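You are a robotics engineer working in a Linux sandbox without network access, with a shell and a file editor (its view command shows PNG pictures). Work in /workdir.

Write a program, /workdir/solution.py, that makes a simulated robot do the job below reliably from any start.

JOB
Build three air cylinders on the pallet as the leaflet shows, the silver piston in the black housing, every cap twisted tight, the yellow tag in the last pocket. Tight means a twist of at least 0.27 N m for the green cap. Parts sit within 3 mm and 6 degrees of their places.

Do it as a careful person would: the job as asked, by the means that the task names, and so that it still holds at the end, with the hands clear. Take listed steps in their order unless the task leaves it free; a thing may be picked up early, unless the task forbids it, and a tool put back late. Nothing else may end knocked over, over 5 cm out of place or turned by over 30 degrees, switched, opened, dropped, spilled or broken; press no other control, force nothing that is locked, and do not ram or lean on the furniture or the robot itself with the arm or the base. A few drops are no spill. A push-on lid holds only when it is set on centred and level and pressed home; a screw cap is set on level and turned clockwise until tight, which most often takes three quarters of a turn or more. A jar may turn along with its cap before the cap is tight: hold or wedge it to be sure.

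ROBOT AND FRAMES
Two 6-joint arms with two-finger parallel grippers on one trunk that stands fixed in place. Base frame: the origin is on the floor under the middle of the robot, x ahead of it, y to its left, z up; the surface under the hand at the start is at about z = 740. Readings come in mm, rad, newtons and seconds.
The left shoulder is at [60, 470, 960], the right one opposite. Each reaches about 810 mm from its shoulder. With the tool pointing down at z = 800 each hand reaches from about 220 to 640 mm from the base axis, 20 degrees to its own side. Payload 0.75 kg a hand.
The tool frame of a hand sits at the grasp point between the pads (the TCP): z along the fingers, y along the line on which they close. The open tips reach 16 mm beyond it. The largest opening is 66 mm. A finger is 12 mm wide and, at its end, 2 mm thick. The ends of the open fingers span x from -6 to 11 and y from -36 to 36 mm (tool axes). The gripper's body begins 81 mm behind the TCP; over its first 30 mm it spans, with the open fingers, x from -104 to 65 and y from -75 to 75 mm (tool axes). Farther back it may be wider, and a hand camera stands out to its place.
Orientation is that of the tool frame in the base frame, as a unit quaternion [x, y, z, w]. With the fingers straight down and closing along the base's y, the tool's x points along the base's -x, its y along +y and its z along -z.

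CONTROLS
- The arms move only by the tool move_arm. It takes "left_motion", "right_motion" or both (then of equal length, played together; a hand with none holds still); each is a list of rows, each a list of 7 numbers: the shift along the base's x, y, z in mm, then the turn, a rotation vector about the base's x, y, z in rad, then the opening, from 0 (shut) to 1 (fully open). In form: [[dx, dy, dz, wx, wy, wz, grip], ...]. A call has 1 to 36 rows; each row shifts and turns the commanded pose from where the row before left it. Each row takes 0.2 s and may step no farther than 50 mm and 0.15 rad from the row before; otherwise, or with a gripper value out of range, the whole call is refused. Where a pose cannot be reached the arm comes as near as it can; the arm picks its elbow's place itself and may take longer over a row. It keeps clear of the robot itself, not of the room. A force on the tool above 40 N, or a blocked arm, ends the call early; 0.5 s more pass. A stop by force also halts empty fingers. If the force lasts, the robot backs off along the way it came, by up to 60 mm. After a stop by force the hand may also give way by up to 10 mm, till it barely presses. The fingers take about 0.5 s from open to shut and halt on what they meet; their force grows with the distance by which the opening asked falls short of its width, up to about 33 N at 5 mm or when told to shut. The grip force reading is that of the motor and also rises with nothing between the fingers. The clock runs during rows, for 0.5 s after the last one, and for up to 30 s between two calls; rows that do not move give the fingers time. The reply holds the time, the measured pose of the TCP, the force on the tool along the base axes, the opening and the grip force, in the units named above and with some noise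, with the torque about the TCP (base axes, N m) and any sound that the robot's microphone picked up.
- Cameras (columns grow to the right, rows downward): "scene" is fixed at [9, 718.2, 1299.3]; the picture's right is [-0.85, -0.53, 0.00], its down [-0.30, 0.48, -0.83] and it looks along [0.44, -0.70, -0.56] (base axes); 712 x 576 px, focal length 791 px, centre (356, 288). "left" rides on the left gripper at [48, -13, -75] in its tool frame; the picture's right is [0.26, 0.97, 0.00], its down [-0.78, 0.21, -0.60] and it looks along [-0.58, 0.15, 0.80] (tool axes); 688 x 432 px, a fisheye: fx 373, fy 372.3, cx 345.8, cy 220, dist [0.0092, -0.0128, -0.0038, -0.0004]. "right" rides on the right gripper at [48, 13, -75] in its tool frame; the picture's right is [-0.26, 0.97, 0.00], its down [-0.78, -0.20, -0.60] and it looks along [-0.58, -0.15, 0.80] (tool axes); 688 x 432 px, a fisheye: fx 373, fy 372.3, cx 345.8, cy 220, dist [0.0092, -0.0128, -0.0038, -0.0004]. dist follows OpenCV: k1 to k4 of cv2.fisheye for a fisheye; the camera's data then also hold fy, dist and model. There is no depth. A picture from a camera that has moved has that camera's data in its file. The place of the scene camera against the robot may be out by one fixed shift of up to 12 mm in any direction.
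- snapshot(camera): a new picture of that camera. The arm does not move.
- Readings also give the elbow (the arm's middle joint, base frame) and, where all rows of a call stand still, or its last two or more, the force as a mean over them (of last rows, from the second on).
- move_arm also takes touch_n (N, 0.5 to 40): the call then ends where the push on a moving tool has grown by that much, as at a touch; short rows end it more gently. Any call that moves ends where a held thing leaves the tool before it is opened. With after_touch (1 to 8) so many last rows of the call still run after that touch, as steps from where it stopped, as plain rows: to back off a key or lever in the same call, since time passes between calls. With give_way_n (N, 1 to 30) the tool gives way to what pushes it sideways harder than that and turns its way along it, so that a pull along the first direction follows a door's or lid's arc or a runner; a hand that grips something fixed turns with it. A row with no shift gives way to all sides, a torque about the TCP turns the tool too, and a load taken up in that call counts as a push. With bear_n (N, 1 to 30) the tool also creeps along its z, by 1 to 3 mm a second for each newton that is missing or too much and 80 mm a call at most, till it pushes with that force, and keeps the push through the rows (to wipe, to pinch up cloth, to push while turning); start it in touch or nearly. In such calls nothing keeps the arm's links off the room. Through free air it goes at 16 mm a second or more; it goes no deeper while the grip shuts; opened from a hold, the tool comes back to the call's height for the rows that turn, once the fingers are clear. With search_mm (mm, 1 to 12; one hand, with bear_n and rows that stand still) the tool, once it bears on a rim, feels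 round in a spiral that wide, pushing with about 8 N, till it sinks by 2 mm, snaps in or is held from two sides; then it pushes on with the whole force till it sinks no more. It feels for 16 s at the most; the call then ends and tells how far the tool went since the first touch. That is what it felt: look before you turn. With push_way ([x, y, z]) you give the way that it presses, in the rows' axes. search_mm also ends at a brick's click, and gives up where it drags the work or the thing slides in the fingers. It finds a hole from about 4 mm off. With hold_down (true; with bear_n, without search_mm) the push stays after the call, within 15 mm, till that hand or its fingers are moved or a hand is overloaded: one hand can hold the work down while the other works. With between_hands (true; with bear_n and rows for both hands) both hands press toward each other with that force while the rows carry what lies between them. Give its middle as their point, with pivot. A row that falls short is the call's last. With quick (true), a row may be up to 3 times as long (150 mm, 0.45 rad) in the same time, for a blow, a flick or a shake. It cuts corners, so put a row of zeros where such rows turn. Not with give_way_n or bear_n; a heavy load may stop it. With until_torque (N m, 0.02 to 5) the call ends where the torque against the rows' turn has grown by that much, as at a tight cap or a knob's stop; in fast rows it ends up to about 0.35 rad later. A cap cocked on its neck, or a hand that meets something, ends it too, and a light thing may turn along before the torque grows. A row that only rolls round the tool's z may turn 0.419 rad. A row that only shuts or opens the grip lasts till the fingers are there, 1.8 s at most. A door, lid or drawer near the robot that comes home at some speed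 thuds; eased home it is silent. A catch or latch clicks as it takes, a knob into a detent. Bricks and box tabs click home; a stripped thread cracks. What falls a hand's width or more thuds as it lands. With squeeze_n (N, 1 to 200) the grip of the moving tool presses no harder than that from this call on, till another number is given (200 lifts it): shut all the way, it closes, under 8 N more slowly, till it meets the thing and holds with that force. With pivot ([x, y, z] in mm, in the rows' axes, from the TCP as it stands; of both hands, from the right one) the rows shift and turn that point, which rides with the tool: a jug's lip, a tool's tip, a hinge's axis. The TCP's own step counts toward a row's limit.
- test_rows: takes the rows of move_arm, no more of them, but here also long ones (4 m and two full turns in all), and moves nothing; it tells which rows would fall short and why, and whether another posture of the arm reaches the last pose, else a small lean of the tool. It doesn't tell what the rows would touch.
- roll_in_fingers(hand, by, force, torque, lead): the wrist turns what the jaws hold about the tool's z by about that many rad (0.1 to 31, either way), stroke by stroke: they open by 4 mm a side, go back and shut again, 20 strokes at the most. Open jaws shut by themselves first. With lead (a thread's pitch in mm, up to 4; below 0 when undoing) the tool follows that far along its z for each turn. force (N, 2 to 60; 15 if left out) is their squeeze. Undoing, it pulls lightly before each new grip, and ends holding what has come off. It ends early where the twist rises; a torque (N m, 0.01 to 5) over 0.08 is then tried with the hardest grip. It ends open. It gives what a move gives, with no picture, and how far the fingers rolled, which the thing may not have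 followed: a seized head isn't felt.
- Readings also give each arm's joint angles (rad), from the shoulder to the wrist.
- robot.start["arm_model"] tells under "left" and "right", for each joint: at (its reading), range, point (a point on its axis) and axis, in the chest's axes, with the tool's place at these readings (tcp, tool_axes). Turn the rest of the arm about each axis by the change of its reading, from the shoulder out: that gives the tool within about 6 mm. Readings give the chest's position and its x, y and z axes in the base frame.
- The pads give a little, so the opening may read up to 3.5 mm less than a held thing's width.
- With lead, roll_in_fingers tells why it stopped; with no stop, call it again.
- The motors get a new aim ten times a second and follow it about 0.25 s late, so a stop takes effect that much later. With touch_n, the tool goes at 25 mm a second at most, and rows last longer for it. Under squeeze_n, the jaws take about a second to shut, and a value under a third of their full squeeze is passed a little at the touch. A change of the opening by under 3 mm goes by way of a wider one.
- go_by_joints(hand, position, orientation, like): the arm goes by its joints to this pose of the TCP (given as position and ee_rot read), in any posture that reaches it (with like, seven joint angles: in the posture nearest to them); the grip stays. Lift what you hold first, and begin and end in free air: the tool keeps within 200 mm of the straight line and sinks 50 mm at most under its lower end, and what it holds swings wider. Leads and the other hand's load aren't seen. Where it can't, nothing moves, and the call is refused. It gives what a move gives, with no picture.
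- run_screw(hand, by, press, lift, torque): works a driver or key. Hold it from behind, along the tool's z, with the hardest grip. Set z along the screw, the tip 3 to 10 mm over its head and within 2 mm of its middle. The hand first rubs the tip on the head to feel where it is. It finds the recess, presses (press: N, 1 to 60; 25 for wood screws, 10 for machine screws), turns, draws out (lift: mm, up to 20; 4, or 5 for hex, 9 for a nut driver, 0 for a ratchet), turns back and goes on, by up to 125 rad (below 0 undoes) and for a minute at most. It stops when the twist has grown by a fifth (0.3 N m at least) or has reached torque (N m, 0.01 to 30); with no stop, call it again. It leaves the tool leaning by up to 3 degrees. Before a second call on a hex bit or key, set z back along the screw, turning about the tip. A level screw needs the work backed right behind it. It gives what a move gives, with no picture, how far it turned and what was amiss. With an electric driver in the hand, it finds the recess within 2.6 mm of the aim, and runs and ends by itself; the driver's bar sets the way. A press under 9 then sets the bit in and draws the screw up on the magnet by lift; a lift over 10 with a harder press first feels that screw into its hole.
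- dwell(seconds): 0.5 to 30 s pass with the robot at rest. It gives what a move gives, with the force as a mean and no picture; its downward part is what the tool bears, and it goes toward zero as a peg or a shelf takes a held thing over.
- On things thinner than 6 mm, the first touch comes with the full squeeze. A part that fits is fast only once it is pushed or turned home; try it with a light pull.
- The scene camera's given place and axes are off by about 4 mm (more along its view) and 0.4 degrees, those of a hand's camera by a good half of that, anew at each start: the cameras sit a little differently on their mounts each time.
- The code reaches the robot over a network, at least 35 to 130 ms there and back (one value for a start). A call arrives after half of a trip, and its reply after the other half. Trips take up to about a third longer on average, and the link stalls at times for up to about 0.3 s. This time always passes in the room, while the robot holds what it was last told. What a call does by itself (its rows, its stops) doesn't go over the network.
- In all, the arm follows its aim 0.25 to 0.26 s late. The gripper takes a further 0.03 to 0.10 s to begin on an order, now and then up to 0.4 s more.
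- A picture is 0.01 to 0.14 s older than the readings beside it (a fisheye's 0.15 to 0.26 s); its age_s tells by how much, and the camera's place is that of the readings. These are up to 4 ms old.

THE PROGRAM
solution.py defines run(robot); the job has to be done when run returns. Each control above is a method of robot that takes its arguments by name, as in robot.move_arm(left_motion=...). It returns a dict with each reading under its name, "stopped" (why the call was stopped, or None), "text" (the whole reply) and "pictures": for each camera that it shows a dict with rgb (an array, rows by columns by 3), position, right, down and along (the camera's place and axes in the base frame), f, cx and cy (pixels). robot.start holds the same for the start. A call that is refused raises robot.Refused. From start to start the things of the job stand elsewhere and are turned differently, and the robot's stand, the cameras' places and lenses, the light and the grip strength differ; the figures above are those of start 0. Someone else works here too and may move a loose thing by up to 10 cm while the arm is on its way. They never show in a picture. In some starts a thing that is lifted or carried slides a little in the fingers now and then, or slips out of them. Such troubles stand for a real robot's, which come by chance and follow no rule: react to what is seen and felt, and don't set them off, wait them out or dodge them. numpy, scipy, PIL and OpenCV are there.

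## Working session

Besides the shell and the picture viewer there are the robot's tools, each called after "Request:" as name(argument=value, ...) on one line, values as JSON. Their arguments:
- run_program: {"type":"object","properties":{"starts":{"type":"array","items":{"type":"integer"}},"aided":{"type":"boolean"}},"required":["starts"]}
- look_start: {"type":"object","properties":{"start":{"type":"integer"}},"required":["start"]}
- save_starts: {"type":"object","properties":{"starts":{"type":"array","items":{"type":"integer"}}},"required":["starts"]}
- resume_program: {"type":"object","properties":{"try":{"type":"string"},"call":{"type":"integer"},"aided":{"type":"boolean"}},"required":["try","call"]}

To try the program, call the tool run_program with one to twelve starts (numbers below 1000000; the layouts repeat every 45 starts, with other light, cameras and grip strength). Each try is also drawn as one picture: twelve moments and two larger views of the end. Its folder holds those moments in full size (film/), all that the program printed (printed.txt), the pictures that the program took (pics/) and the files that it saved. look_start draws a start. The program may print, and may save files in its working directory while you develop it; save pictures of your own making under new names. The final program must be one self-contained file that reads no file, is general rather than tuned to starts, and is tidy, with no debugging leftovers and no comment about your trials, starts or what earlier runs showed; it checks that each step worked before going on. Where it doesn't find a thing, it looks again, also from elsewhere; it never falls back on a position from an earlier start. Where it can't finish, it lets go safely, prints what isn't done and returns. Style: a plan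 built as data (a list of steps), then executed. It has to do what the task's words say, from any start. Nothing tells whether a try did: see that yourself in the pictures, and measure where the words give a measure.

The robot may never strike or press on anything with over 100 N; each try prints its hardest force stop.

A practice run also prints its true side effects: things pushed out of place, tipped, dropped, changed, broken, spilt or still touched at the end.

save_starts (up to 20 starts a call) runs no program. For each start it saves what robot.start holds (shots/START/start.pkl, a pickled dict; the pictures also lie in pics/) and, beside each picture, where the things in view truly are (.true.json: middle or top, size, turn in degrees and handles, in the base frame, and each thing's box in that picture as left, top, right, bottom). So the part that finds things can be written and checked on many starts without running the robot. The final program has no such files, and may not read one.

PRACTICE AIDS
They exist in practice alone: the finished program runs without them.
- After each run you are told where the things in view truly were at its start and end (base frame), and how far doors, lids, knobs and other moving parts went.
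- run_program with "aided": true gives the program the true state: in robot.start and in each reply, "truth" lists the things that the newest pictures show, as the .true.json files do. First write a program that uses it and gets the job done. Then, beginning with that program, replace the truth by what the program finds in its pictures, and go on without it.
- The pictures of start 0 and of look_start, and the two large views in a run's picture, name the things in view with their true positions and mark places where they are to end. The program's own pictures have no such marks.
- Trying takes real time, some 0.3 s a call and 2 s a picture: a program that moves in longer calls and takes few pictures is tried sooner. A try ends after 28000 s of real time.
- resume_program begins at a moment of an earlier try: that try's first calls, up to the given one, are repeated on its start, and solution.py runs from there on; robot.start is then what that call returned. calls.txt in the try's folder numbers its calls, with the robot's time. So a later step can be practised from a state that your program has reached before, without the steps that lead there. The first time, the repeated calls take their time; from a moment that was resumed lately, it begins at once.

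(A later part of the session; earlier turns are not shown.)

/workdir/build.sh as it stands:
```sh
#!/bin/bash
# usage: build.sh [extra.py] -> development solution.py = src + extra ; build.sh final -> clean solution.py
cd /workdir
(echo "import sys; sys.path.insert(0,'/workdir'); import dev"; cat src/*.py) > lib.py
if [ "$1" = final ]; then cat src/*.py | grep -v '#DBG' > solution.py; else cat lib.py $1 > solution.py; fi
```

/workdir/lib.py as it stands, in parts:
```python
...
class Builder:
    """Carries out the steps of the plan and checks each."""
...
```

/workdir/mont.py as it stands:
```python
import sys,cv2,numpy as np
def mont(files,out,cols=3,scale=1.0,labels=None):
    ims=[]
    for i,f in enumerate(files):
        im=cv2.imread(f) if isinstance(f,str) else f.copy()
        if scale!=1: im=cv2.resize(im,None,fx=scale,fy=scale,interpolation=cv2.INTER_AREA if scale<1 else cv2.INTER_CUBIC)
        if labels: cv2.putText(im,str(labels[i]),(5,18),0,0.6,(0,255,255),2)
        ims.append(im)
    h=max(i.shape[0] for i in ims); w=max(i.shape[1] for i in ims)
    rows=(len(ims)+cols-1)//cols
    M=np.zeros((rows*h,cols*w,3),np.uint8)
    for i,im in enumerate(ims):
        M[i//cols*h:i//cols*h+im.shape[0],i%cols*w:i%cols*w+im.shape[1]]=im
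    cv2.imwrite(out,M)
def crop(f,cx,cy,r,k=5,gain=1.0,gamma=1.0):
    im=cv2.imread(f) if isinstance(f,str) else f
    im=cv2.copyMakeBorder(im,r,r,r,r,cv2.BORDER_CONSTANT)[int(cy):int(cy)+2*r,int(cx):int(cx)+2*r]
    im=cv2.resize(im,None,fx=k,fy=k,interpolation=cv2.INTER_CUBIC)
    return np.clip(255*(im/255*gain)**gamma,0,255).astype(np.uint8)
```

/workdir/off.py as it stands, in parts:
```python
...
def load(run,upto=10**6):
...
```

Request:
run_program(starts=[1040,1041,1042,1043,1044,1045,1046,1047,1048,1069,1078,1084])

```text
start 1040: the program ran to its end; ended at 1223 s after 837 calls; force stops 0; side effects: none; picture: runs/057_start1040/film.png
truly, at the start (base frame, mm): assembly pallet middle [451.0, 12.0, 757.0], turned -97.0 degrees; red housing middle [280.0, 43.0, 752.0], turned 14.0 degrees; black piston middle [476.0, -108.0, 750.0], turned -14.0 degrees; bronze spring middle [393.0, -85.0, 747.0], turned -179.0 degrees; black housing middle [296.0, -64.0, 752.0], turned 134.0 degrees; silver piston middle [412.0, -216.0, 746.0], turned 174.0 degrees; bronze spring middle [321.0, -202.0, 748.0], turned 80.0 degrees; silver housing middle [333.0, 104.0, 752.0], turned -88.0 degrees; black piston middle [377.0, -191.0, 750.0], turned -89.0 degrees; bronze spring middle [551.0, -111.0, 748.0], turned 169.0 degrees; yellow data tag middle [580.0, 81.0, 749.0], turned 76.0 degrees; green cap middle [345.0, 204.0, 765.0], turned -88.0 degrees; green cap middle [417.0, 207.0, 765.0], turned -88.0 degrees; green cap middle [489.0, 209.0, 765.0], turned -88.0 degrees; piston holder middle [390.0, -145.0, 750.0], turned -90.0 degrees; cap holder middle [417.0, 207.0, 752.0], turned -88.0 degrees
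truly, at the end (base frame, mm): assembly pallet middle [451.0, 16.0, 757.0], turned -98.0 degrees; red housing middle [494.0, 69.0, 783.0], turned -40.0 degrees; black housing middle [478.0, -48.0, 783.0], turned 169.0 degrees; silver housing middle [408.0, -39.0, 783.0], turned -75.0 degrees; bronze spring middle [477.0, -47.0, 786.0], turned 180.0 degrees; yellow data tag middle [425.0, 78.0, 780.0], turned -164.0 degrees; green cap middle [408.0, -39.0, 796.0], turned 149.0 degrees; green cap middle [478.0, -48.0, 796.0], turned 34.0 degrees; green cap middle [494.0, 69.0, 796.0], turned 89.0 degrees; piston holder middle [390.0, -145.0, 750.0], turned -90.0 degrees; cap holder middle [416.0, 208.0, 752.0], turned -88.0 degrees; red t-shirt middle [483.0, 368.0, 764.0]
fit the black housing (back right pocket): the black housing is no longer under the hand
fit the black housing (back right pocket): no black housing could be taken where one had been seen
fit the spring (front right pocket): no spring could be taken where one had been seen
the cap turns but does not take; trying again
the cap turns but does not take; trying again
the cap turns but does not take; trying again

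start 1041: the program ran to its end; ended at 966 s after 639 calls; force stops 0; side effects: none; picture: runs/057_start1041/film.png
truly, at the start (base frame, mm): assembly pallet middle [474.0, -2.0, 757.0], turned 141.0 degrees; red housing middle [302.0, 65.0, 752.0], turned 179.0 degrees; black piston middle [297.0, -190.0, 764.0], turned -13.0 degrees; bronze spring middle [566.0, -133.0, 748.0], turned -162.0 degrees; black housing middle [291.0, -64.0, 752.0], turned -1.0 degrees; silver piston middle [386.0, -205.0, 750.0], turned 31.0 degrees; bronze spring middle [544.0, 124.0, 748.0], turned 14.0 degrees; silver housing middle [412.0, 250.0, 752.0], turned -12.0 degrees; black piston middle [478.0, -187.0, 764.0], turned 116.0 degrees; bronze spring middle [370.0, -168.0, 762.0], turned -128.0 degrees; yellow data tag middle [330.0, 245.0, 749.0], turned -114.0 degrees; green cap middle [328.0, 159.0, 765.0], turned -91.0 degrees; green cap middle [400.0, 158.0, 765.0], turned -91.0 degrees; green cap middle [472.0, 156.0, 765.0], turned -91.0 degrees; piston holder middle [389.0, -172.0, 750.0], turned -90.0 degrees; cap holder middle [400.0, 158.0, 752.0], turned -91.0 degrees
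truly, at the end (base frame, mm): assembly pallet middle [473.0, -3.0, 757.0], turned 140.0 degrees; red housing middle [496.0, -68.0, 783.0], turned -136.0 degrees; black housing middle [406.0, 8.0, 783.0], turned 13.0 degrees; silver housing middle [450.0, 61.0, 783.0], turned -25.0 degrees; yellow data tag middle [541.0, -14.0, 780.0], turned 170.0 degrees; green cap middle [406.0, 8.0, 796.0], turned 13.0 degrees; green cap middle [496.0, -68.0, 796.0], turned 102.0 degrees; green cap middle [450.0, 61.0, 796.0], turned -1.0 degrees; piston holder middle [389.0, -172.0, 750.0], turned -90.0 degrees; cap holder middle [400.0, 158.0, 752.0], turned -91.0 degrees; red t-shirt middle [483.0, 368.0, 764.0]
the cap turns but does not take; trying again

start 1042: the program ran to its end; ended at 1031 s after 706 calls; force stops 0; side effects: none; picture: runs/057_start1042/film.png
truly, at the start (base frame, mm): assembly pallet middle [430.0, 7.0, 757.0], turned -93.0 degrees; red housing middle [550.0, -28.0, 752.0], turned 53.0 degrees; black piston middle [331.0, 19.0, 750.0], turned -12.0 degrees; bronze spring middle [332.0, 101.0, 748.0], turned -93.0 degrees; black housing middle [266.0, 64.0, 752.0], turned 64.0 degrees; silver piston middle [423.0, -202.0, 750.0], turned 155.0 degrees; bronze spring middle [565.0, -104.0, 748.0], turned 56.0 degrees; silver housing middle [248.0, -24.0, 752.0], turned -82.0 degrees; black piston middle [289.0, -190.0, 750.0], turned 13.0 degrees; bronze spring middle [334.0, -136.0, 762.0], turned 3.0 degrees; yellow data tag middle [565.0, 71.0, 749.0], turned 120.0 degrees; green cap middle [313.0, 161.0, 765.0], turned -76.0 degrees; green cap middle [383.0, 178.0, 765.0], turned -76.0 degrees; green cap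 middle [453.0, 195.0, 765.0], turned -76.0 degrees; cap holder middle [383.0, 178.0, 752.0], turned -76.0 degrees; piston holder middle [390.0, -145.0, 750.0], turned -90.0 degrees
truly, at the end (base frame, mm): assembly pallet middle [429.0, 7.0, 757.0], turned -93.0 degrees; red housing middle [467.0, 64.0, 783.0], turned 69.0 degrees; black housing middle [462.0, -53.0, 783.0], turned 64.0 degrees; silver housing middle [391.0, -51.0, 783.0], turned -83.0 degrees; yellow data tag middle [397.0, 68.0, 780.0], turned 170.0 degrees; green cap middle [391.0, -51.0, 796.0], turned -98.0 degrees; green cap middle [462.0, -53.0, 796.0], turned -53.0 degrees; green cap middle [467.0, 64.0, 796.0], turned -170.0 degrees; cap holder middle [383.0, 178.0, 752.0], turned -76.0 degrees; red t-shirt middle [483.0, 368.0, 764.0]; piston holder middle [390.0, -145.0, 750.0], turned -90.0 degrees
the cap turns but does not take; trying again
fit the yellow tag (front left pocket): the yellow tag is no longer under the hand
fit the yellow tag (front left pocket): no yellow tag could be taken where one had been seen

start 1043: the program ran to its end; ended at 884 s after 608 calls; force stops 0; side effects: none; picture: runs/057_start1043/film.png
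truly, at the start (base frame, mm): assembly pallet middle [450.0, 113.0, 757.0], turned -92.0 degrees; red housing middle [302.0, 123.0, 752.0], turned -100.0 degrees; black piston middle [290.0, -28.0, 750.0], turned 46.0 degrees; bronze spring middle [564.0, -56.0, 748.0], turned 10.0 degrees; black housing middle [238.0, 47.0, 752.0], turned -74.0 degrees; silver piston middle [512.0, -3.0, 750.0], turned -25.0 degrees; bronze spring middle [340.0, 186.0, 748.0], turned -157.0 degrees; silver housing middle [228.0, 149.0, 752.0], turned -78.0 degrees; black piston middle [442.0, -43.0, 764.0], turned -48.0 degrees; bronze spring middle [342.0, 51.0, 748.0], turned -101.0 degrees; yellow data tag middle [267.0, 267.0, 749.0], turned -84.0 degrees; green cap middle [396.0, 275.0, 765.0], turned -73.0 degrees; green cap middle [465.0, 295.0, 765.0], turned -73.0 degrees; green cap middle [534.0, 316.0, 765.0], turned -73.0 degrees; piston holder middle [363.0, -68.0, 750.0], turned -89.0 degrees; cap holder middle [465.0, 295.0, 752.0], turned -73.0 degrees
truly, at the end (base frame, mm): assembly pallet middle [450.0, 112.0, 757.0], turned -93.0 degrees; red housing middle [487.0, 170.0, 783.0], turned -100.0 degrees; black piston middle [486.0, 170.0, 784.0], turned 45.0 degrees; black housing middle [482.0, 51.0, 783.0], turned 135.0 degrees; bronze spring middle [486.0, 170.0, 786.0], turned -154.0 degrees; silver housing middle [412.0, 55.0, 783.0], turned -69.0 degrees; yellow data tag middle [419.0, 172.0, 780.0], turned -84.0 degrees; green cap middle [482.0, 51.0, 796.0], turned 136.0 degrees; green cap middle [487.0, 170.0, 796.0], turned -100.0 degrees; green cap middle [412.0, 55.0, 796.0], turned 53.0 degrees; piston holder middle [363.0, -68.0, 750.0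], turned -89.0 degrees; cap holder middle [465.0, 295.0, 752.0], turned -73.0 degrees; red t-shirt middle [483.0, 468.0, 764.0]
fit the black piston (back left pocket): no black piston could be taken where one had been seen

start 1044: the program ran to its end; ended at 1131 s after 762 calls; force stops 0; side effects: none; picture: runs/057_start1044/film.png
truly, at the start (base frame, mm): assembly pallet middle [503.0, 27.0, 757.0], turned -94.0 degrees; red housing middle [370.0, 48.0, 752.0], turned 30.0 degrees; black piston middle [515.0, -168.0, 764.0], turned -118.0 degrees; bronze spring middle [342.0, 174.0, 748.0], turned 171.0 degrees; black housing middle [308.0, -67.0, 752.0], turned 83.0 degrees; silver piston middle [372.0, -187.0, 750.0], turned -127.0 degrees; bronze spring middle [550.0, -151.0, 762.0], turned -177.0 degrees; silver housing middle [287.0, 100.0, 752.0], turned -74.0 degrees; black piston middle [424.0, -213.0, 750.0], turned 8.0 degrees; bronze spring middle [569.0, -95.0, 748.0], turned 119.0 degrees; yellow data tag middle [281.0, 201.0, 749.0], turned -109.0 degrees; green cap middle [431.0, 183.0, 765.0], turned -90.0 degrees; green cap middle [503.0, 182.0, 765.0], turned -90.0 degrees; green cap middle [575.0, 182.0, 765.0], turned -90.0 degrees; cap holder middle [503.0, 182.0, 752.0], turned -90.0 degrees; piston holder middle [440.0, -145.0, 750.0], turned -90.0 degrees
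truly, at the end (base frame, mm): assembly pallet middle [501.0, 25.0, 757.0], turned -94.0 degrees; red housing middle [541.0, 82.0, 783.0], turned -61.0 degrees; black piston middle [540.0, 82.0, 784.0], turned -122.0 degrees; bronze spring middle [540.0, 83.0, 786.0], turned -39.0 degrees; black housing middle [532.0, -36.0, 783.0], turned 130.0 degrees; silver housing middle [463.0, -31.0, 783.0], turned -47.0 degrees; yellow data tag middle [472.0, 87.0, 780.0], turned 101.0 degrees; green cap middle [532.0, -36.0, 796.0], turned -5.0 degrees; green cap middle [463.0, -31.0, 796.0], turned 59.0 degrees; green cap middle [541.0, 82.0, 796.0], turned 174.0 degrees; cap holder middle [503.0, 182.0, 752.0], turned -90.0 degrees; piston holder middle [440.0, -145.0, 750.0], turned -90.0 degrees; red t-shirt middle [533.0, 368.0, 764.0]
the cap turns but does not take; trying again
the cap turns but does not take; trying again

start 1045: the program ran to its end; ended at 1323 s after 845 calls; force stops 0; side effects: none; picture: runs/057_start1045/film.png
truly, at the start (base frame, mm): assembly pallet middle [430.0, 60.0, 757.0], turned -90.0 degrees; red housing middle [301.0, 56.0, 752.0], turned -77.0 degrees; black piston middle [272.0, -162.0, 750.0], turned -167.0 degrees; bronze spring middle [564.0, -79.0, 747.0], turned -7.0 degrees; black housing middle [287.0, -24.0, 752.0], turned 118.0 degrees; silver piston middle [469.0, -113.0, 764.0], turned 19.0 degrees; bronze spring middle [559.0, -146.0, 748.0], turned 47.0 degrees; silver housing middle [297.0, 124.0, 752.0], turned 37.0 degrees; black piston middle [525.0, 12.0, 750.0], turned -127.0 degrees; bronze spring middle [571.0, 105.0, 748.0], turned -84.0 degrees; yellow data tag middle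 [236.0, 254.0, 749.0], turned -80.0 degrees; green cap middle [340.0, 198.0, 765.0], turned -89.0 degrees; green cap middle [412.0, 199.0, 765.0], turned -89.0 degrees; green cap middle [484.0, 201.0, 765.0], turned -89.0 degrees; cap holder middle [412.0, 199.0, 752.0], turned -89.0 degrees; piston holder middle [373.0, -122.0, 750.0], turned -88.0 degrees
truly, at the end (base frame, mm): assembly pallet middle [430.0, 60.0, 757.0], turned -90.0 degrees; red housing middle [466.0, 119.0, 783.0], turned -76.0 degrees; black piston middle [466.0, 119.0, 784.0], turned -34.0 degrees; bronze spring middle [395.0, 1.0, 786.0], turned -88.0 degrees; black housing middle [464.0, 1.0, 783.0], turned 84.0 degrees; silver housing middle [395.0, 0.0, 783.0], turned 111.0 degrees; black piston middle [395.0, 1.0, 784.0], turned -169.0 degrees; yellow data tag middle [396.0, 119.0, 780.0], turned -80.0 degrees; green cap middle [466.0, 119.0, 796.0], turned -76.0 degrees; green cap middle [464.0, 1.0, 796.0], turned 62.0 degrees; green cap middle [395.0, 0.0, 796.0], turned -129.0 degrees; cap holder middle [412.0, 199.0, 752.0], turned -89.0 degrees; piston holder middle [373.0, -122.0, 750.0], turned -88.0 degrees; red t-shirt middle [483.0, 418.0, 764.0]; leaflet middle [703.0, 93.0, 873.0], turned -87.0 degrees
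fit the silver piston (back right pocket): no silver piston could be taken where one had been seen
fit the silver piston (back right pocket): no silver piston could be taken where one had been seen
fit the silver piston (back right pocket): no silver piston could be taken where one had been seen
fit the silver piston (back right pocket): no silver piston could be taken where one had been seen
fit the silver piston (back right pocket): no silver piston could be taken where one had been seen
fit the spring (back right pocket): no spring could be taken where one had been seen
fit the spring (front right pocket): no spring could be taken where one had been seen

start 1046: the program ran to its end; ended at 975 s after 653 calls; force stops 0; side effects: none; picture: runs/057_start1046/film.png
truly, at the start (base frame, mm): assembly pallet middle [430.0, 10.0, 757.0], turned -90.0 degrees; red housing middle [329.0, -8.0, 752.0], turned 13.0 degrees; black piston middle [387.0, -200.0, 750.0], turned 124.0 degrees; bronze spring middle [541.0, 112.0, 748.0], turned 105.0 degrees; black housing middle [229.0, -65.0, 752.0], turned -88.0 degrees; silver piston middle [456.0, -130.0, 764.0], turned 48.0 degrees; bronze spring middle [562.0, -35.0, 748.0], turned 103.0 degrees; silver housing middle [265.0, 58.0, 752.0], turned -74.0 degrees; black piston middle [525.0, -48.0, 750.0], turned -96.0 degrees; bronze spring middle [306.0, 112.0, 748.0], turned 174.0 degrees; yellow data tag middle [253.0, 171.0, 749.0], turned -92.0 degrees; green cap middle [329.0, 176.0, 765.0], turned -86.0 degrees; green cap middle [401.0, 181.0, 765.0], turned -86.0 degrees; green cap middle [473.0, 187.0, 765.0], turned -86.0 degrees; cap holder middle [401.0, 181.0, 752.0], turned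 -86.0 degrees; red t-shirt middle [483.0, 368.0, 764.0]
truly, at the end (base frame, mm): assembly pallet middle [430.0, 8.0, 757.0], turned -91.0 degrees; red housing middle [465.0, 68.0, 783.0], turned 53.0 degrees; black piston middle [465.0, 67.0, 784.0], turned -108.0 degrees; black housing middle [464.0, -51.0, 783.0], turned -23.0 degrees; bronze spring middle [392.0, -49.0, 786.0], turned -177.0 degrees; silver housing middle [394.0, -50.0, 783.0], turned 0.0 degrees; black piston middle [393.0, -50.0, 784.0], turned -79.0 degrees; yellow data tag middle [394.0, 69.0, 780.0], turned -76.0 degrees; green cap middle [394.0, -50.0, 796.0], turned 119.0 degrees; green cap middle [464.0, -51.0, 796.0], turned -23.0 degrees; green cap middle [465.0, 68.0, 796.0], turned 54.0 degrees; cap holder middle [400.0, 182.0, 752.0], turned -86.0 degrees; red t-shirt middle [483.0, 368.0, 764.0]; piston holder middle [406.0, -139.0, 750.0], turned -92.0 degrees
fit the black housing (back right pocket): the black housing is no longer under the hand
fit the black housing (back right pocket): no black housing could be taken where one had been seen

start 1047: the program ran to its end; ended at 1138 s after 772 calls; force stops 0; side effects: none; picture: runs/057_start1047/film.png
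truly, at the start (base frame, mm): assembly pallet middle [436.0, -93.0, 757.0], turned -93.0 degrees; red housing middle [324.0, -104.0, 752.0], turned -72.0 degrees; black piston middle [454.0, -300.0, 750.0], turned -50.0 degrees; bronze spring middle [536.0, -35.0, 748.0], turned -163.0 degrees; black housing middle [246.0, -161.0, 752.0], turned -84.0 degrees; silver piston middle [309.0, -176.0, 750.0], turned 2.0 degrees; bronze spring middle [550.0, -181.0, 748.0], turned -10.0 degrees; silver housing middle [259.0, -96.0, 752.0], turned -102.0 degrees; black piston middle [336.0, -41.0, 750.0], turned -165.0 degrees; bronze spring middle [536.0, -78.0, 748.0], turned 35.0 degrees; yellow data tag middle [292.0, 33.0, 749.0], turned -82.0 degrees; green cap middle [369.0, 48.0, 765.0], turned -81.0 degrees; green cap middle [440.0, 60.0, 765.0], turned -81.0 degrees; green cap middle [511.0, 71.0, 765.0], turned -81.0 degrees; cap holder middle [440.0, 60.0, 752.0], turned -81.0 degrees; piston holder middle [390.0, -245.0, 750.0], turned -90.0 degrees
truly, at the end (base frame, mm): assembly pallet middle [435.0, -93.0, 757.0], turned -94.0 degrees; red housing middle [475.0, -35.0, 783.0], turned 111.0 degrees; black housing middle [466.0, -155.0, 783.0], turned 4.0 degrees; silver piston middle [466.0, -154.0, 784.0], turned 2.0 degrees; silver housing middle [396.0, -149.0, 783.0], turned -99.0 degrees; black piston middle [396.0, -148.0, 784.0], turned -163.0 degrees; yellow data tag middle [406.0, -31.0, 780.0], turned 68.0 degrees; green cap middle [475.0, -35.0, 796.0], turned -134.0 degrees; green cap middle [466.0, -155.0, 796.0], turned -115.0 degrees; green cap middle [396.0, -149.0, 796.0], turned -128.0 degrees; cap holder middle [440.0, 60.0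, 752.0], turned -81.0 degrees; piston holder middle [390.0, -245.0, 750.0], turned -90.0 degrees; red t-shirt middle [483.0, 268.0, 764.0]; leaflet middle [712.0, -69.0, 873.0], turned -96.0 degrees
fit the silver piston (back right pocket): no silver piston could be taken where one had been seen
the cap turns but does not take; trying again
the cap turns but does not take; trying again

start 1048: the program ran to its end; ended at 1010 s after 674 calls; force stops 0; side effects: none; picture: runs/057_start1048/film.png
truly, at the start (base frame, mm): assembly pallet middle [458.0, -65.0, 757.0], turned -91.0 degrees; red housing middle [310.0, -33.0, 752.0], turned -87.0 degrees; black piston middle [411.0, -259.0, 750.0], turned 67.0 degrees; bronze spring middle [553.0, -33.0, 748.0], turned -55.0 degrees; black housing middle [242.0, -40.0, 752.0], turned -5.0 degrees; silver piston middle [365.0, -157.0, 750.0], turned -134.0 degrees; bronze spring middle [475.0, -249.0, 748.0], turned 25.0 degrees; silver housing middle [297.0, 46.0, 752.0], turned 102.0 degrees; black piston middle [312.0, -195.0, 764.0], turned -90.0 degrees; bronze spring middle [342.0, -233.0, 748.0], turned 149.0 degrees; yellow data tag middle [287.0, 181.0, 749.0], turned -86.0 degrees; green cap middle [409.0, 72.0, 765.0], turned -92.0 degrees; green cap middle [481.0, 69.0, 765.0], turned -92.0 degrees; green cap middle [553.0, 66.0, 765.0], turned -92.0 degrees; cap holder middle [481.0, 69.0, 752.0], turned -92.0 degrees; piston holder middle [390.0, -195.0, 750.0], turned -90.0 degrees
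truly, at the end (base frame, mm): assembly pallet middle [458.0, -63.0, 757.0], turned -91.0 degrees; red housing middle [494.0, -4.0, 783.0], turned -40.0 degrees; black piston middle [493.0, -5.0, 784.0], turned -167.0 degrees; bronze spring middle [423.0, -120.0, 786.0], turned -28.0 degrees; black housing middle [492.0, -122.0, 783.0], turned 98.0 degrees; bronze spring middle [492.0, -6.0, 786.0], turned -23.0 degrees; silver housing middle [421.0, -122.0, 783.0], turned -67.0 degrees; black piston middle [422.0, -122.0, 784.0], turned -95.0 degrees; yellow data tag middle [424.0, -2.0, 780.0], turned 18.0 degrees; green cap middle [494.0, -4.0, 796.0], turned -44.0 degrees; green cap middle [492.0, -122.0, 796.0], turned -21.0 degrees; green cap middle [421.0, -122.0, 796.0], turned 38.0 degrees; cap holder middle [481.0, 69.0, 752.0], turned -92.0 degrees; piston holder middle [390.0, -195.0, 750.0], turned -90.0 degrees; red t-shirt middle [483.0, 318.0, 764.0]; leaflet middle [727.0, -8.0, 873.0], turned -91.0 degrees
the cap turns but does not take; trying again

start 1069: the program ran to its end; ended at 1033 s after 684 calls; force stops 0; side effects: none; picture: runs/057_start1069/film.png
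truly, at the start (base frame, mm): assembly pallet middle [435.0, 26.0, 757.0], turned -96.0 degrees; red housing middle [277.0, -10.0, 752.0], turned -105.0 degrees; black piston middle [329.0, -163.0, 764.0], turned -74.0 degrees; bronze spring middle [506.0, -105.0, 748.0], turned 90.0 degrees; black housing middle [282.0, -76.0, 752.0], turned 90.0 degrees; silver piston middle [537.0, -8.0, 750.0], turned 161.0 degrees; bronze spring middle [558.0, -39.0, 748.0], turned -112.0 degrees; silver housing middle [307.0, 79.0, 752.0], turned 173.0 degrees; black piston middle [533.0, -225.0, 744.0], turned 160.0 degrees; bronze spring middle [547.0, 138.0, 748.0], turned 60.0 degrees; yellow data tag middle [239.0, 79.0, 749.0], turned -87.0 degrees; green cap middle [334.0, 174.0, 765.0], turned -82.0 degrees; green cap middle [405.0, 184.0, 765.0], turned -82.0 degrees; green cap middle [477.0, 194.0, 765.0], turned -82.0 degrees; piston holder middle [389.0, -153.0, 750.0], turned -93.0 degrees; cap holder middle [405.0, 184.0, 752.0], turned -82.0 degrees
truly, at the end (base frame, mm): assembly pallet middle [434.0, 25.0, 757.0], turned -96.0 degrees; red housing middle [475.0, 80.0, 783.0], turned 15.0 degrees; bronze spring middle [462.0, -37.0, 786.0], turned 135.0 degrees; black housing middle [463.0, -37.0, 783.0], turned 136.0 degrees; silver piston middle [463.0, -37.0, 784.0], turned -120.0 degrees; bronze spring middle [396.0, -30.0, 786.0], turned 79.0 degrees; silver housing middle [394.0, -30.0, 783.0], turned 6.0 degrees; black piston middle [395.0, -31.0, 784.0], turned -155.0 degrees; bronze spring middle [474.0, 81.0, 786.0], turned 60.0 degrees; yellow data tag middle [405.0, 87.0, 780.0], turned -86.0 degrees; green cap middle [463.0, -37.0,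 796.0], turned 119.0 degrees; green cap middle [394.0, -30.0, 796.0], turned -131.0 degrees; green cap middle [475.0, 80.0, 796.0], turned -113.0 degrees; piston holder middle [389.0, -153.0, 750.0], turned -93.0 degrees; cap holder middle [405.0, 184.0, 752.0], turned -82.0 degrees; red t-shirt middle [483.0, 368.0, 764.0]

start 1078: the program ran to its end; ended at 1159 s after 710 calls; force stops 0; side effects: none; picture: runs/057_start1078/film.png
truly, at the start (base frame, mm): assembly pallet middle [427.0, 10.0, 757.0], turned -88.0 degrees; red housing middle [321.0, -11.0, 752.0], turned -93.0 degrees; black piston middle [404.0, -205.0, 750.0], turned 105.0 degrees; bronze spring middle [561.0, 10.0, 748.0], turned 153.0 degrees; black housing middle [237.0, 9.0, 752.0], turned -120.0 degrees; silver piston middle [463.0, -86.0, 746.0], turned 134.0 degrees; bronze spring middle [425.0, -176.0, 747.0], turned -2.0 degrees; silver housing middle [261.0, 133.0, 752.0], turned -115.0 degrees; black piston middle [520.0, -73.0, 750.0], turned -146.0 degrees; bronze spring middle [556.0, -189.0, 748.0], turned 7.0 degrees; yellow data tag middle [278.0, 198.0, 749.0], turned -89.0 degrees; green cap middle [398.0, 144.0, 765.0], turned -88.0 degrees; green cap middle [470.0, 146.0, 765.0], turned -88.0 degrees; green cap middle [542.0, 149.0, 765.0], turned -88.0 degrees; cap holder middle [470.0, 146.0, 752.0], turned -88.0 degrees; piston holder middle [362.0, -130.0, 750.0], turned -90.0 degrees
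truly, at the end (base frame, mm): assembly pallet middle [427.0, 9.0, 757.0], turned -89.0 degrees; red housing middle [461.0, 68.0, 783.0], turned 177.0 degrees; black housing middle [462.0, -50.0, 783.0], turned 78.0 degrees; silver housing middle [394.0, -51.0, 783.0], turned -8.0 degrees; yellow data tag middle [391.0, 67.0, 780.0], turned -90.0 degrees; green cap middle [462.0, -50.0, 796.0], turned -42.0 degrees; green cap middle [461.0, 68.0, 796.0], turned -65.0 degrees; green cap middle [394.0, -51.0, 796.0], turned -25.0 degrees; cap holder middle [469.0, 147.0, 752.0], turned -88.0 degrees; piston holder middle [362.0, -130.0, 750.0], turned -90.0 degrees; red t-shirt middle [483.0, 368.0, 764.0]; leaflet middle [720.0, 17.0, 873.0], turned -100.0 degrees
the cap turns but does not take; trying again

start 1084: the program ran to its end; ended at 1005 s after 698 calls; force stops 0; side effects: none; picture: runs/057_start1084/film.png
truly, at the start (base frame, mm): assembly pallet middle [407.0, 161.0, 757.0], turned -80.0 degrees; red housing middle [215.0, 119.0, 752.0], turned -78.0 degrees; black piston middle [210.0, 5.0, 764.0], turned -90.0 degrees; bronze spring middle [380.0, -39.0, 748.0], turned -32.0 degrees; black housing middle [288.0, 102.0, 752.0], turned 83.0 degrees; silver piston middle [473.0, -59.0, 746.0], turned 173.0 degrees; bronze spring middle [270.0, 225.0, 748.0], turned -178.0 degrees; silver housing middle [221.0, 225.0, 752.0], turned -97.0 degrees; black piston middle [296.0, -53.0, 747.0], turned -14.0 degrees; bronze spring middle [516.0, -25.0, 748.0], turned 105.0 degrees; yellow data tag middle [230.0, 352.0, 749.0], turned -104.0 degrees; green cap middle [308.0, 314.0, 765.0], turned -77.0 degrees; green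 cap middle [378.0, 330.0, 765.0], turned -77.0 degrees; green cap middle [448.0, 346.0, 765.0], turned -77.0 degrees; piston holder middle [340.0, 5.0, 750.0], turned -90.0 degrees; cap holder middle [378.0, 330.0, 752.0], turned -77.0 degrees
truly, at the end (base frame, mm): assembly pallet middle [407.0, 160.0, 757.0], turned -79.0 degrees; red housing middle [429.0, 226.0, 783.0], turned -79.0 degrees; black piston middle [429.0, 226.0, 784.0], turned -108.0 degrees; black housing middle [453.0, 109.0, 783.0], turned 100.0 degrees; silver housing middle [384.0, 94.0, 783.0], turned -93.0 degrees; yellow data tag middle [362.0, 211.0, 780.0], turned -104.0 degrees; green cap middle [384.0, 94.0, 796.0], turned -166.0 degrees; green cap middle [429.0, 226.0, 796.0], turned 148.0 degrees; green cap middle [453.0, 109.0, 796.0], turned 98.0 degrees; piston holder middle [340.0, 5.0, 750.0], turned -90.0 degrees; cap holder middle [378.0, 330.0, 752.0], turned -77.0 degrees; leaflet middle [671.0, 173.0, 873.0], turned -93.0 degrees; red t-shirt middle [433.0, 518.0, 764.0]
the cap turns but does not take; trying again
```

```bash
cd /workdir; cat > t61.py <<'E'
import numpy as np
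D={1040:((451,16,-98),[(494,69,-40,89),(478,-48,169,34),(408,-39,-75,149)],(425,78)),
1041:((473,-3,140),[(496,-68,-136,102),(406,8,13,13),(450,61,-25,-1)],(541,-14)),
1042:((429,7,-93),[(467,64,69,-170),(462,-53,64,-53),(391,-51,-83,-98)],(397,68)),
1043:((450,112,-93),[(487,170,-100,-100),(482,51,135,136),(412,55,-69,53)],(419,172)),
1044:((501,25,-94),[(541,82,-61,174),(532,-36,130,-5),(463,-31,-47,59)],(472,87)),
1045:((430,60,-90),[(466,119,-76,-76),(464,1,84,62),(395,0,111,-129)],(396,119)),
1046:((430,8,-91),[(465,68,53,54),(464,-51,-23,-23),(394,-50,0,119)],(394,69)),
1047:((435,-93,-94),[(475,-35,111,-134),(466,-155,4,-115),(396,-149,-99,-128)],(406,-31)),
1048:((458,-63,-91),[(494,-4,-40,-44),(492,-122,98,-21),(421,-122,-67,38)],(424,-2)),
1069:((434,25,-96),[(475,80,15,-113),(463,-37,136,119),(394,-30,6,-131)],(405,87)),
1078:((427,9,-89),[(461,68,177,-65),(462,-50,78,-42),(394,-51,-8,-25)],(391,67)),
1084:((407,160,-79),[(429,226,-79,148),(453,109,100,98),(384,94,-93,-166)],(362,211))}
P=[(-59.42,35.03),(59.42,35.03),(59.42,-35.03),(-59.42,-35.03)]
for s,(p,H,t) in D.items():
    c=[complex(*p[:2])+complex(*q)*np.exp(1j*np.radians(p[2])) for q in P]
    print(s,[round(abs(a-complex(*b[:2])),1) for a,b in zip(c,H+[t])],[(h[2]+60-h[3]+30)%120-30 for h in H])
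E
python t61.py; grep -h -B0 "check cylinder" runs/04[35]_*/log.txt | grep -o "THETA [-0-9]* dz [0-9]*" | sort -k2 -n | uniq -c | tr '\n' ';'; python -c "
from mont import *
import glob,json
fs=sorted(glob.glob('runs/057_start1045/pics/*.png'),key=lambda f:int(f.split('/')[-1].split('_')[0]))
out=[]
for f in fs:
    n=int(f.split('/')[-1].split('_')[0]); j=json.load(open(f[:-3]+'json'))
    if 140<n<400 and j['position'][2]<940: out.append(f)
out=out[:20]
mont(out,'v/a.png',4,0.62,[f.split('/')[-1][:-4] for f in out])"
```

```text
1040 [np.float64(1.0), np.float64(0.6), np.float64(1.0), np.float64(1.8)] [51, 75, 76]
1041 [np.float64(0.0), np.float64(1.1), np.float64(1.0), np.float64(0.4)] [62, 60, 36]
1042 [np.float64(0.5), np.float64(1.6), np.float64(0.5), np.float64(0.2)] [59, 57, 75]
1043 [np.float64(1.2), np.float64(0.2), np.float64(0.5), np.float64(1.5)] [60, 59, 58]
1044 [np.float64(0.9), np.float64(0.7), np.float64(1.4), np.float64(1.8)] [65, 75, 74]
1045 [np.float64(1.1), np.float64(1.1), np.float64(0.6), np.float64(1.1)] [60, 82, 60]
1046 [np.float64(1.6), np.float64(1.0), np.float64(0.8), np.float64(2.2)] [59, 60, 61]
1047 [np.float64(1.5), np.float64(0.3), np.float64(0.8), np.float64(1.8)] [65, 59, 89]
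1048 [np.float64(0.2), np.float64(1.0), np.float64(1.0), np.float64(1.0)] [64, 59, 75]
1069 [np.float64(0.4), np.float64(0.8), np.float64(1.1), np.float64(0.8)] [68, 77, 77]
1078 [np.float64(1.0), np.float64(1.1), np.float64(1.0), np.float64(0.8)] [62, 60, 77]
1084 [np.float64(1.4), np.float64(0.7), np.float64(1.0), np.float64(1.0)] [73, 62, 13]
      1 THETA -30 dz 13;      1 THETA -27 dz 13;      1 THETA -22 dz 13;      1 THETA -17 dz 13;      1 THETA -9 dz 13;      1 THETA -2 dz 13;      1 THETA 5 dz 13;      1 THETA 8 dz 13;      1 THETA 23 dz 13;      1 THETA 27 dz 13;      1 THETA 34 dz 13;      1 THETA 43 dz 13;      1 THETA 44 dz 13;      1 THETA 47 dz 13;      1 THETA 54 dz 13;      1 THETA 56 dz 13;      2 THETA 57 dz 13;      3 THETA 58 dz 13;      8 THETA 59 dz 13;     14 THETA 60 dz 13;      7 THETA 61 dz 13;      1 THETA 62 dz 13;      3 THETA 63 dz 13;      2 THETA 73 dz 13;      1 THETA 74 dz 13;      3 THETA 75 dz 13;      2 THETA 76 dz 13;      1 THETA 77 dz 13;      1 THETA 78 dz 13;      1 THETA 79 dz 13;      1 THETA 80 dz 13;      1 THETA 81 dz 13;      1 THETA 83 dz 13;      1 THETA 88 dz 13;
```

View /workdir/v/a.png

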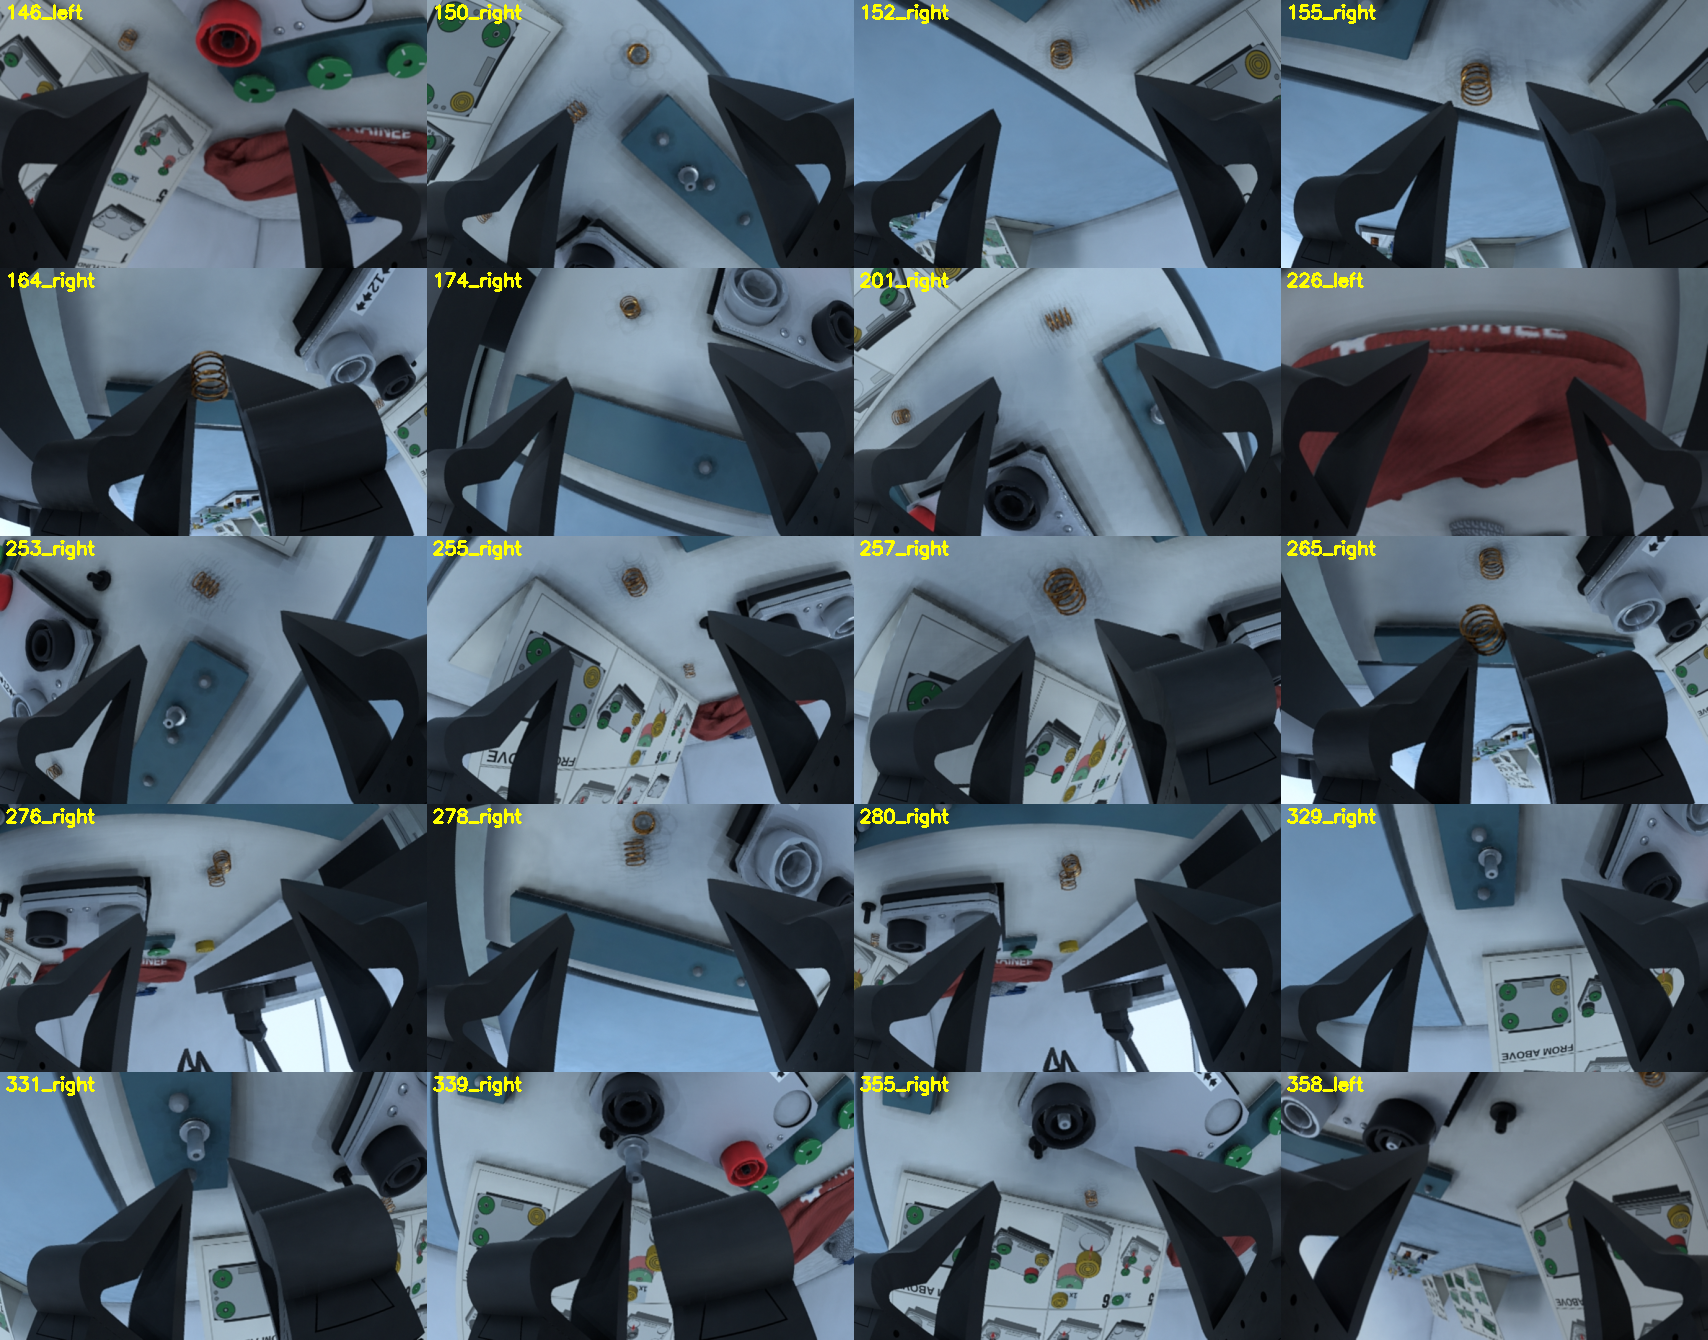

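```bash
cd /workdir; cat > exp58.py <<'E'

_init = Builder.__init__
def _short(self, robot):
    _init(self, robot); self.left = []
Builder.__init__ = _short
Builder.withdraw = Builder.recover
E
./build.sh exp58.py; cat src/g_survey.py | sed -n 1,50p; grep -n "class Colour" -A22 src/b_view.py; grep -n "class View" -A45 src/b_view.py
```

```text
# ---------------------------------------------------------------------------- making out the bench

LEAFLET_LEAN, LEAFLET_LENGTH, LEAFLET_TOP = 26.8 * DEG, 297.0, 1010.0
PALLET_HALF, PALLET_CORNER = (79.0, 51.5), 7.0
RUNNERS_HALF, RUNNERS_TOP = (67.0, 64.0), 759.0  # the black strips along the pallet's long sides
HOLDER_TOP, PEG_TOP = 754.0, 761.0
TRUNK = Block(np.zeros(2), 836.0, half=(181.0, 400.0))
UNDER_TABLE = Block(np.zeros(2), TABLE - 6, radius=2000.0)


def find_leaflet(views, pallet):
    """The frame of the leaflet's board, x across and y up it: the plane on which its print is alike in all views."""
    prints = []
    for view in views:
        grey = np.log(view.colour.mean(2) + 0.05)
        detail = cv2.GaussianBlur(grey, (0, 0), 3) - cv2.GaussianBlur(grey, (0, 0), 9)
        prints.append(np.tanh(detail / 0.1) * cv2.erode(np.uint8(view.free), np.ones((21, 21))))
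    board = np.mgrid[-240:241:8, 20:170:8, 0:1].reshape(3, -1).T

    def frame(distance, yaw):
        return pose([pallet[0, 3] + distance, pallet[1, 3], TABLE],
                    rot_z(yaw) @ rot_y(LEAFLET_LEAN - np.pi / 2) @ rot_z(-np.pi / 2))

    def likeness(guess):
        pixels = [view.project(carry(frame(*guess), board)) for view in views]
        seen = np.array([sample(image, at) * view.shows(at) for view, image, at in zip(views, prints, pixels)])
        return np.sum(seen.sum(0) ** 2 - (seen ** 2).sum(0))

    distance, yaw = max(itertools.product(np.arange(60, 300, 8), np.arange(-20, 21, 4) * DEG), key=likeness)
    return frame(*max(itertools.product(distance + np.arange(-6, 7, 2), yaw + np.arange(-3, 4) * DEG), key=likeness))


def colour_map(views, colours, height):
    """For each cell, the share of the views in which it has one of these colours."""
    votes, count = 0, 0
    for view in views:
        covered, shown = mapped(view, np.float32(sum(colour.covers(view.colour) for colour in colours) > 0), height)
        votes, count = votes + covered * shown, count + shown
    return votes / np.maximum(count, 1)


def disc(radius):
    return cv2.getStructuringElement(cv2.MORPH_ELLIPSE, (int(2 * radius / CELL) | 1,) * 2)


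def find_holders(views):
    """The teal holders."""
    teal = cv2.morphologyEx(np.uint8(colour_map(views, [TEAL, GREENISH], HOLDER_TOP) > 0.45), cv2.MORPH_CLOSE, disc(18))
222:class Colour:
223-    """Ranges of the logs of red and of blue over green, and of the brightness against the table's."""
224-    red: tuple = (-9, 9)
225-    blue: tuple = (-9, 9)
226-    light: tuple = (0, 9)
227-
228-    def covers(self, colours):
229-        tints = np.log((colours + 0.02) / (colours[..., 1:2] + 0.02))
230-        values = np.stack([tints[..., 0], tints[..., 2], colours.mean(-1)], -1)
231-        low, high = np.transpose([self.red, self.blue, self.light])
232-        return np.all((values > low) & (values < high), -1)
5:class View:
6-    """A hand's fisheye picture with the pose of its camera, and the pixels that the fingers leave free."""
7-
8-    def __init__(self, picture):
9-        rgb = np.asarray(picture["rgb"], np.float32)
10-        self.rgb = np.asarray(picture["rgb"])  #DBG
11-        axes = np.array([picture["right"], picture["down"], picture["along"]], float).T
12-        self.camera = pose(picture["position"], Rotation.from_matrix(axes).as_matrix())
13-        self.focal = np.array([picture["f"], picture["fy"]])
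14-        self.centre = np.array([picture["cx"], picture["cy"]])
15-        self.dist = picture["dist"]
16-        self.free = np.ones(rgb.shape[:2], bool)
17-        self.screens = []  # blocks that hide what is behind them
18-        smooth = cv2.GaussianBlur(rgb, (0, 0), 0.7)
19-        self.colour = smooth / np.percentile(smooth.mean(2), 75)
20-
21-    @property
22-    def eye(self):
23-        return self.camera[:3, 3]
24-
25-    @functools.cached_property
26-    def slopes(self):
27-        """The change of colour from column to column and from row to row, against the brightness there."""
28-        brightness = norm(self.colour)[..., None] + 0.2
29-        return [np.float32(np.gradient(self.colour, axis=axis) / brightness) for axis in (1, 0)]
30-
31-    def project(self, points):
32-        local = (np.asarray(points, float) - self.eye) @ self.camera[:3, :3]
33-        radius = norm(local[..., :2]) + 1e-9
34-        angle = np.minimum(np.arctan2(radius, local[..., 2]), 1.3)
35-        bent = angle * (1 + angle ** 2 * np.polyval(self.dist[::-1], angle ** 2))
36-        return local[..., :2] * (bent / radius)[..., None] * self.focal + self.centre
37-
38-    def shows(self, pixels, border=4):
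39-        rows, columns = self.free.shape
40-        u, v = np.clip(pixels[..., 0], 0, columns - 1), np.clip(pixels[..., 1], 0, rows - 1)
41-        inside = (u >= border) & (u < columns - border) & (v >= border) & (v < rows - border)
42-        return inside & self.free[v.astype(int), u.astype(int)]
43-
44-    def sees(self, points):
45-        seen, rays = self.shows(self.project(points)), points - self.eye
46-        for block in self.screens:
47-            level = self.eye + rays * ((block.top - self.eye[2]) / np.minimum(rays[:, 2:], -1e-3))
48-            seen &= (points[:, 2] > block.top - 2) | (block.aside(level) > 0)
49-        return seen
50-
```

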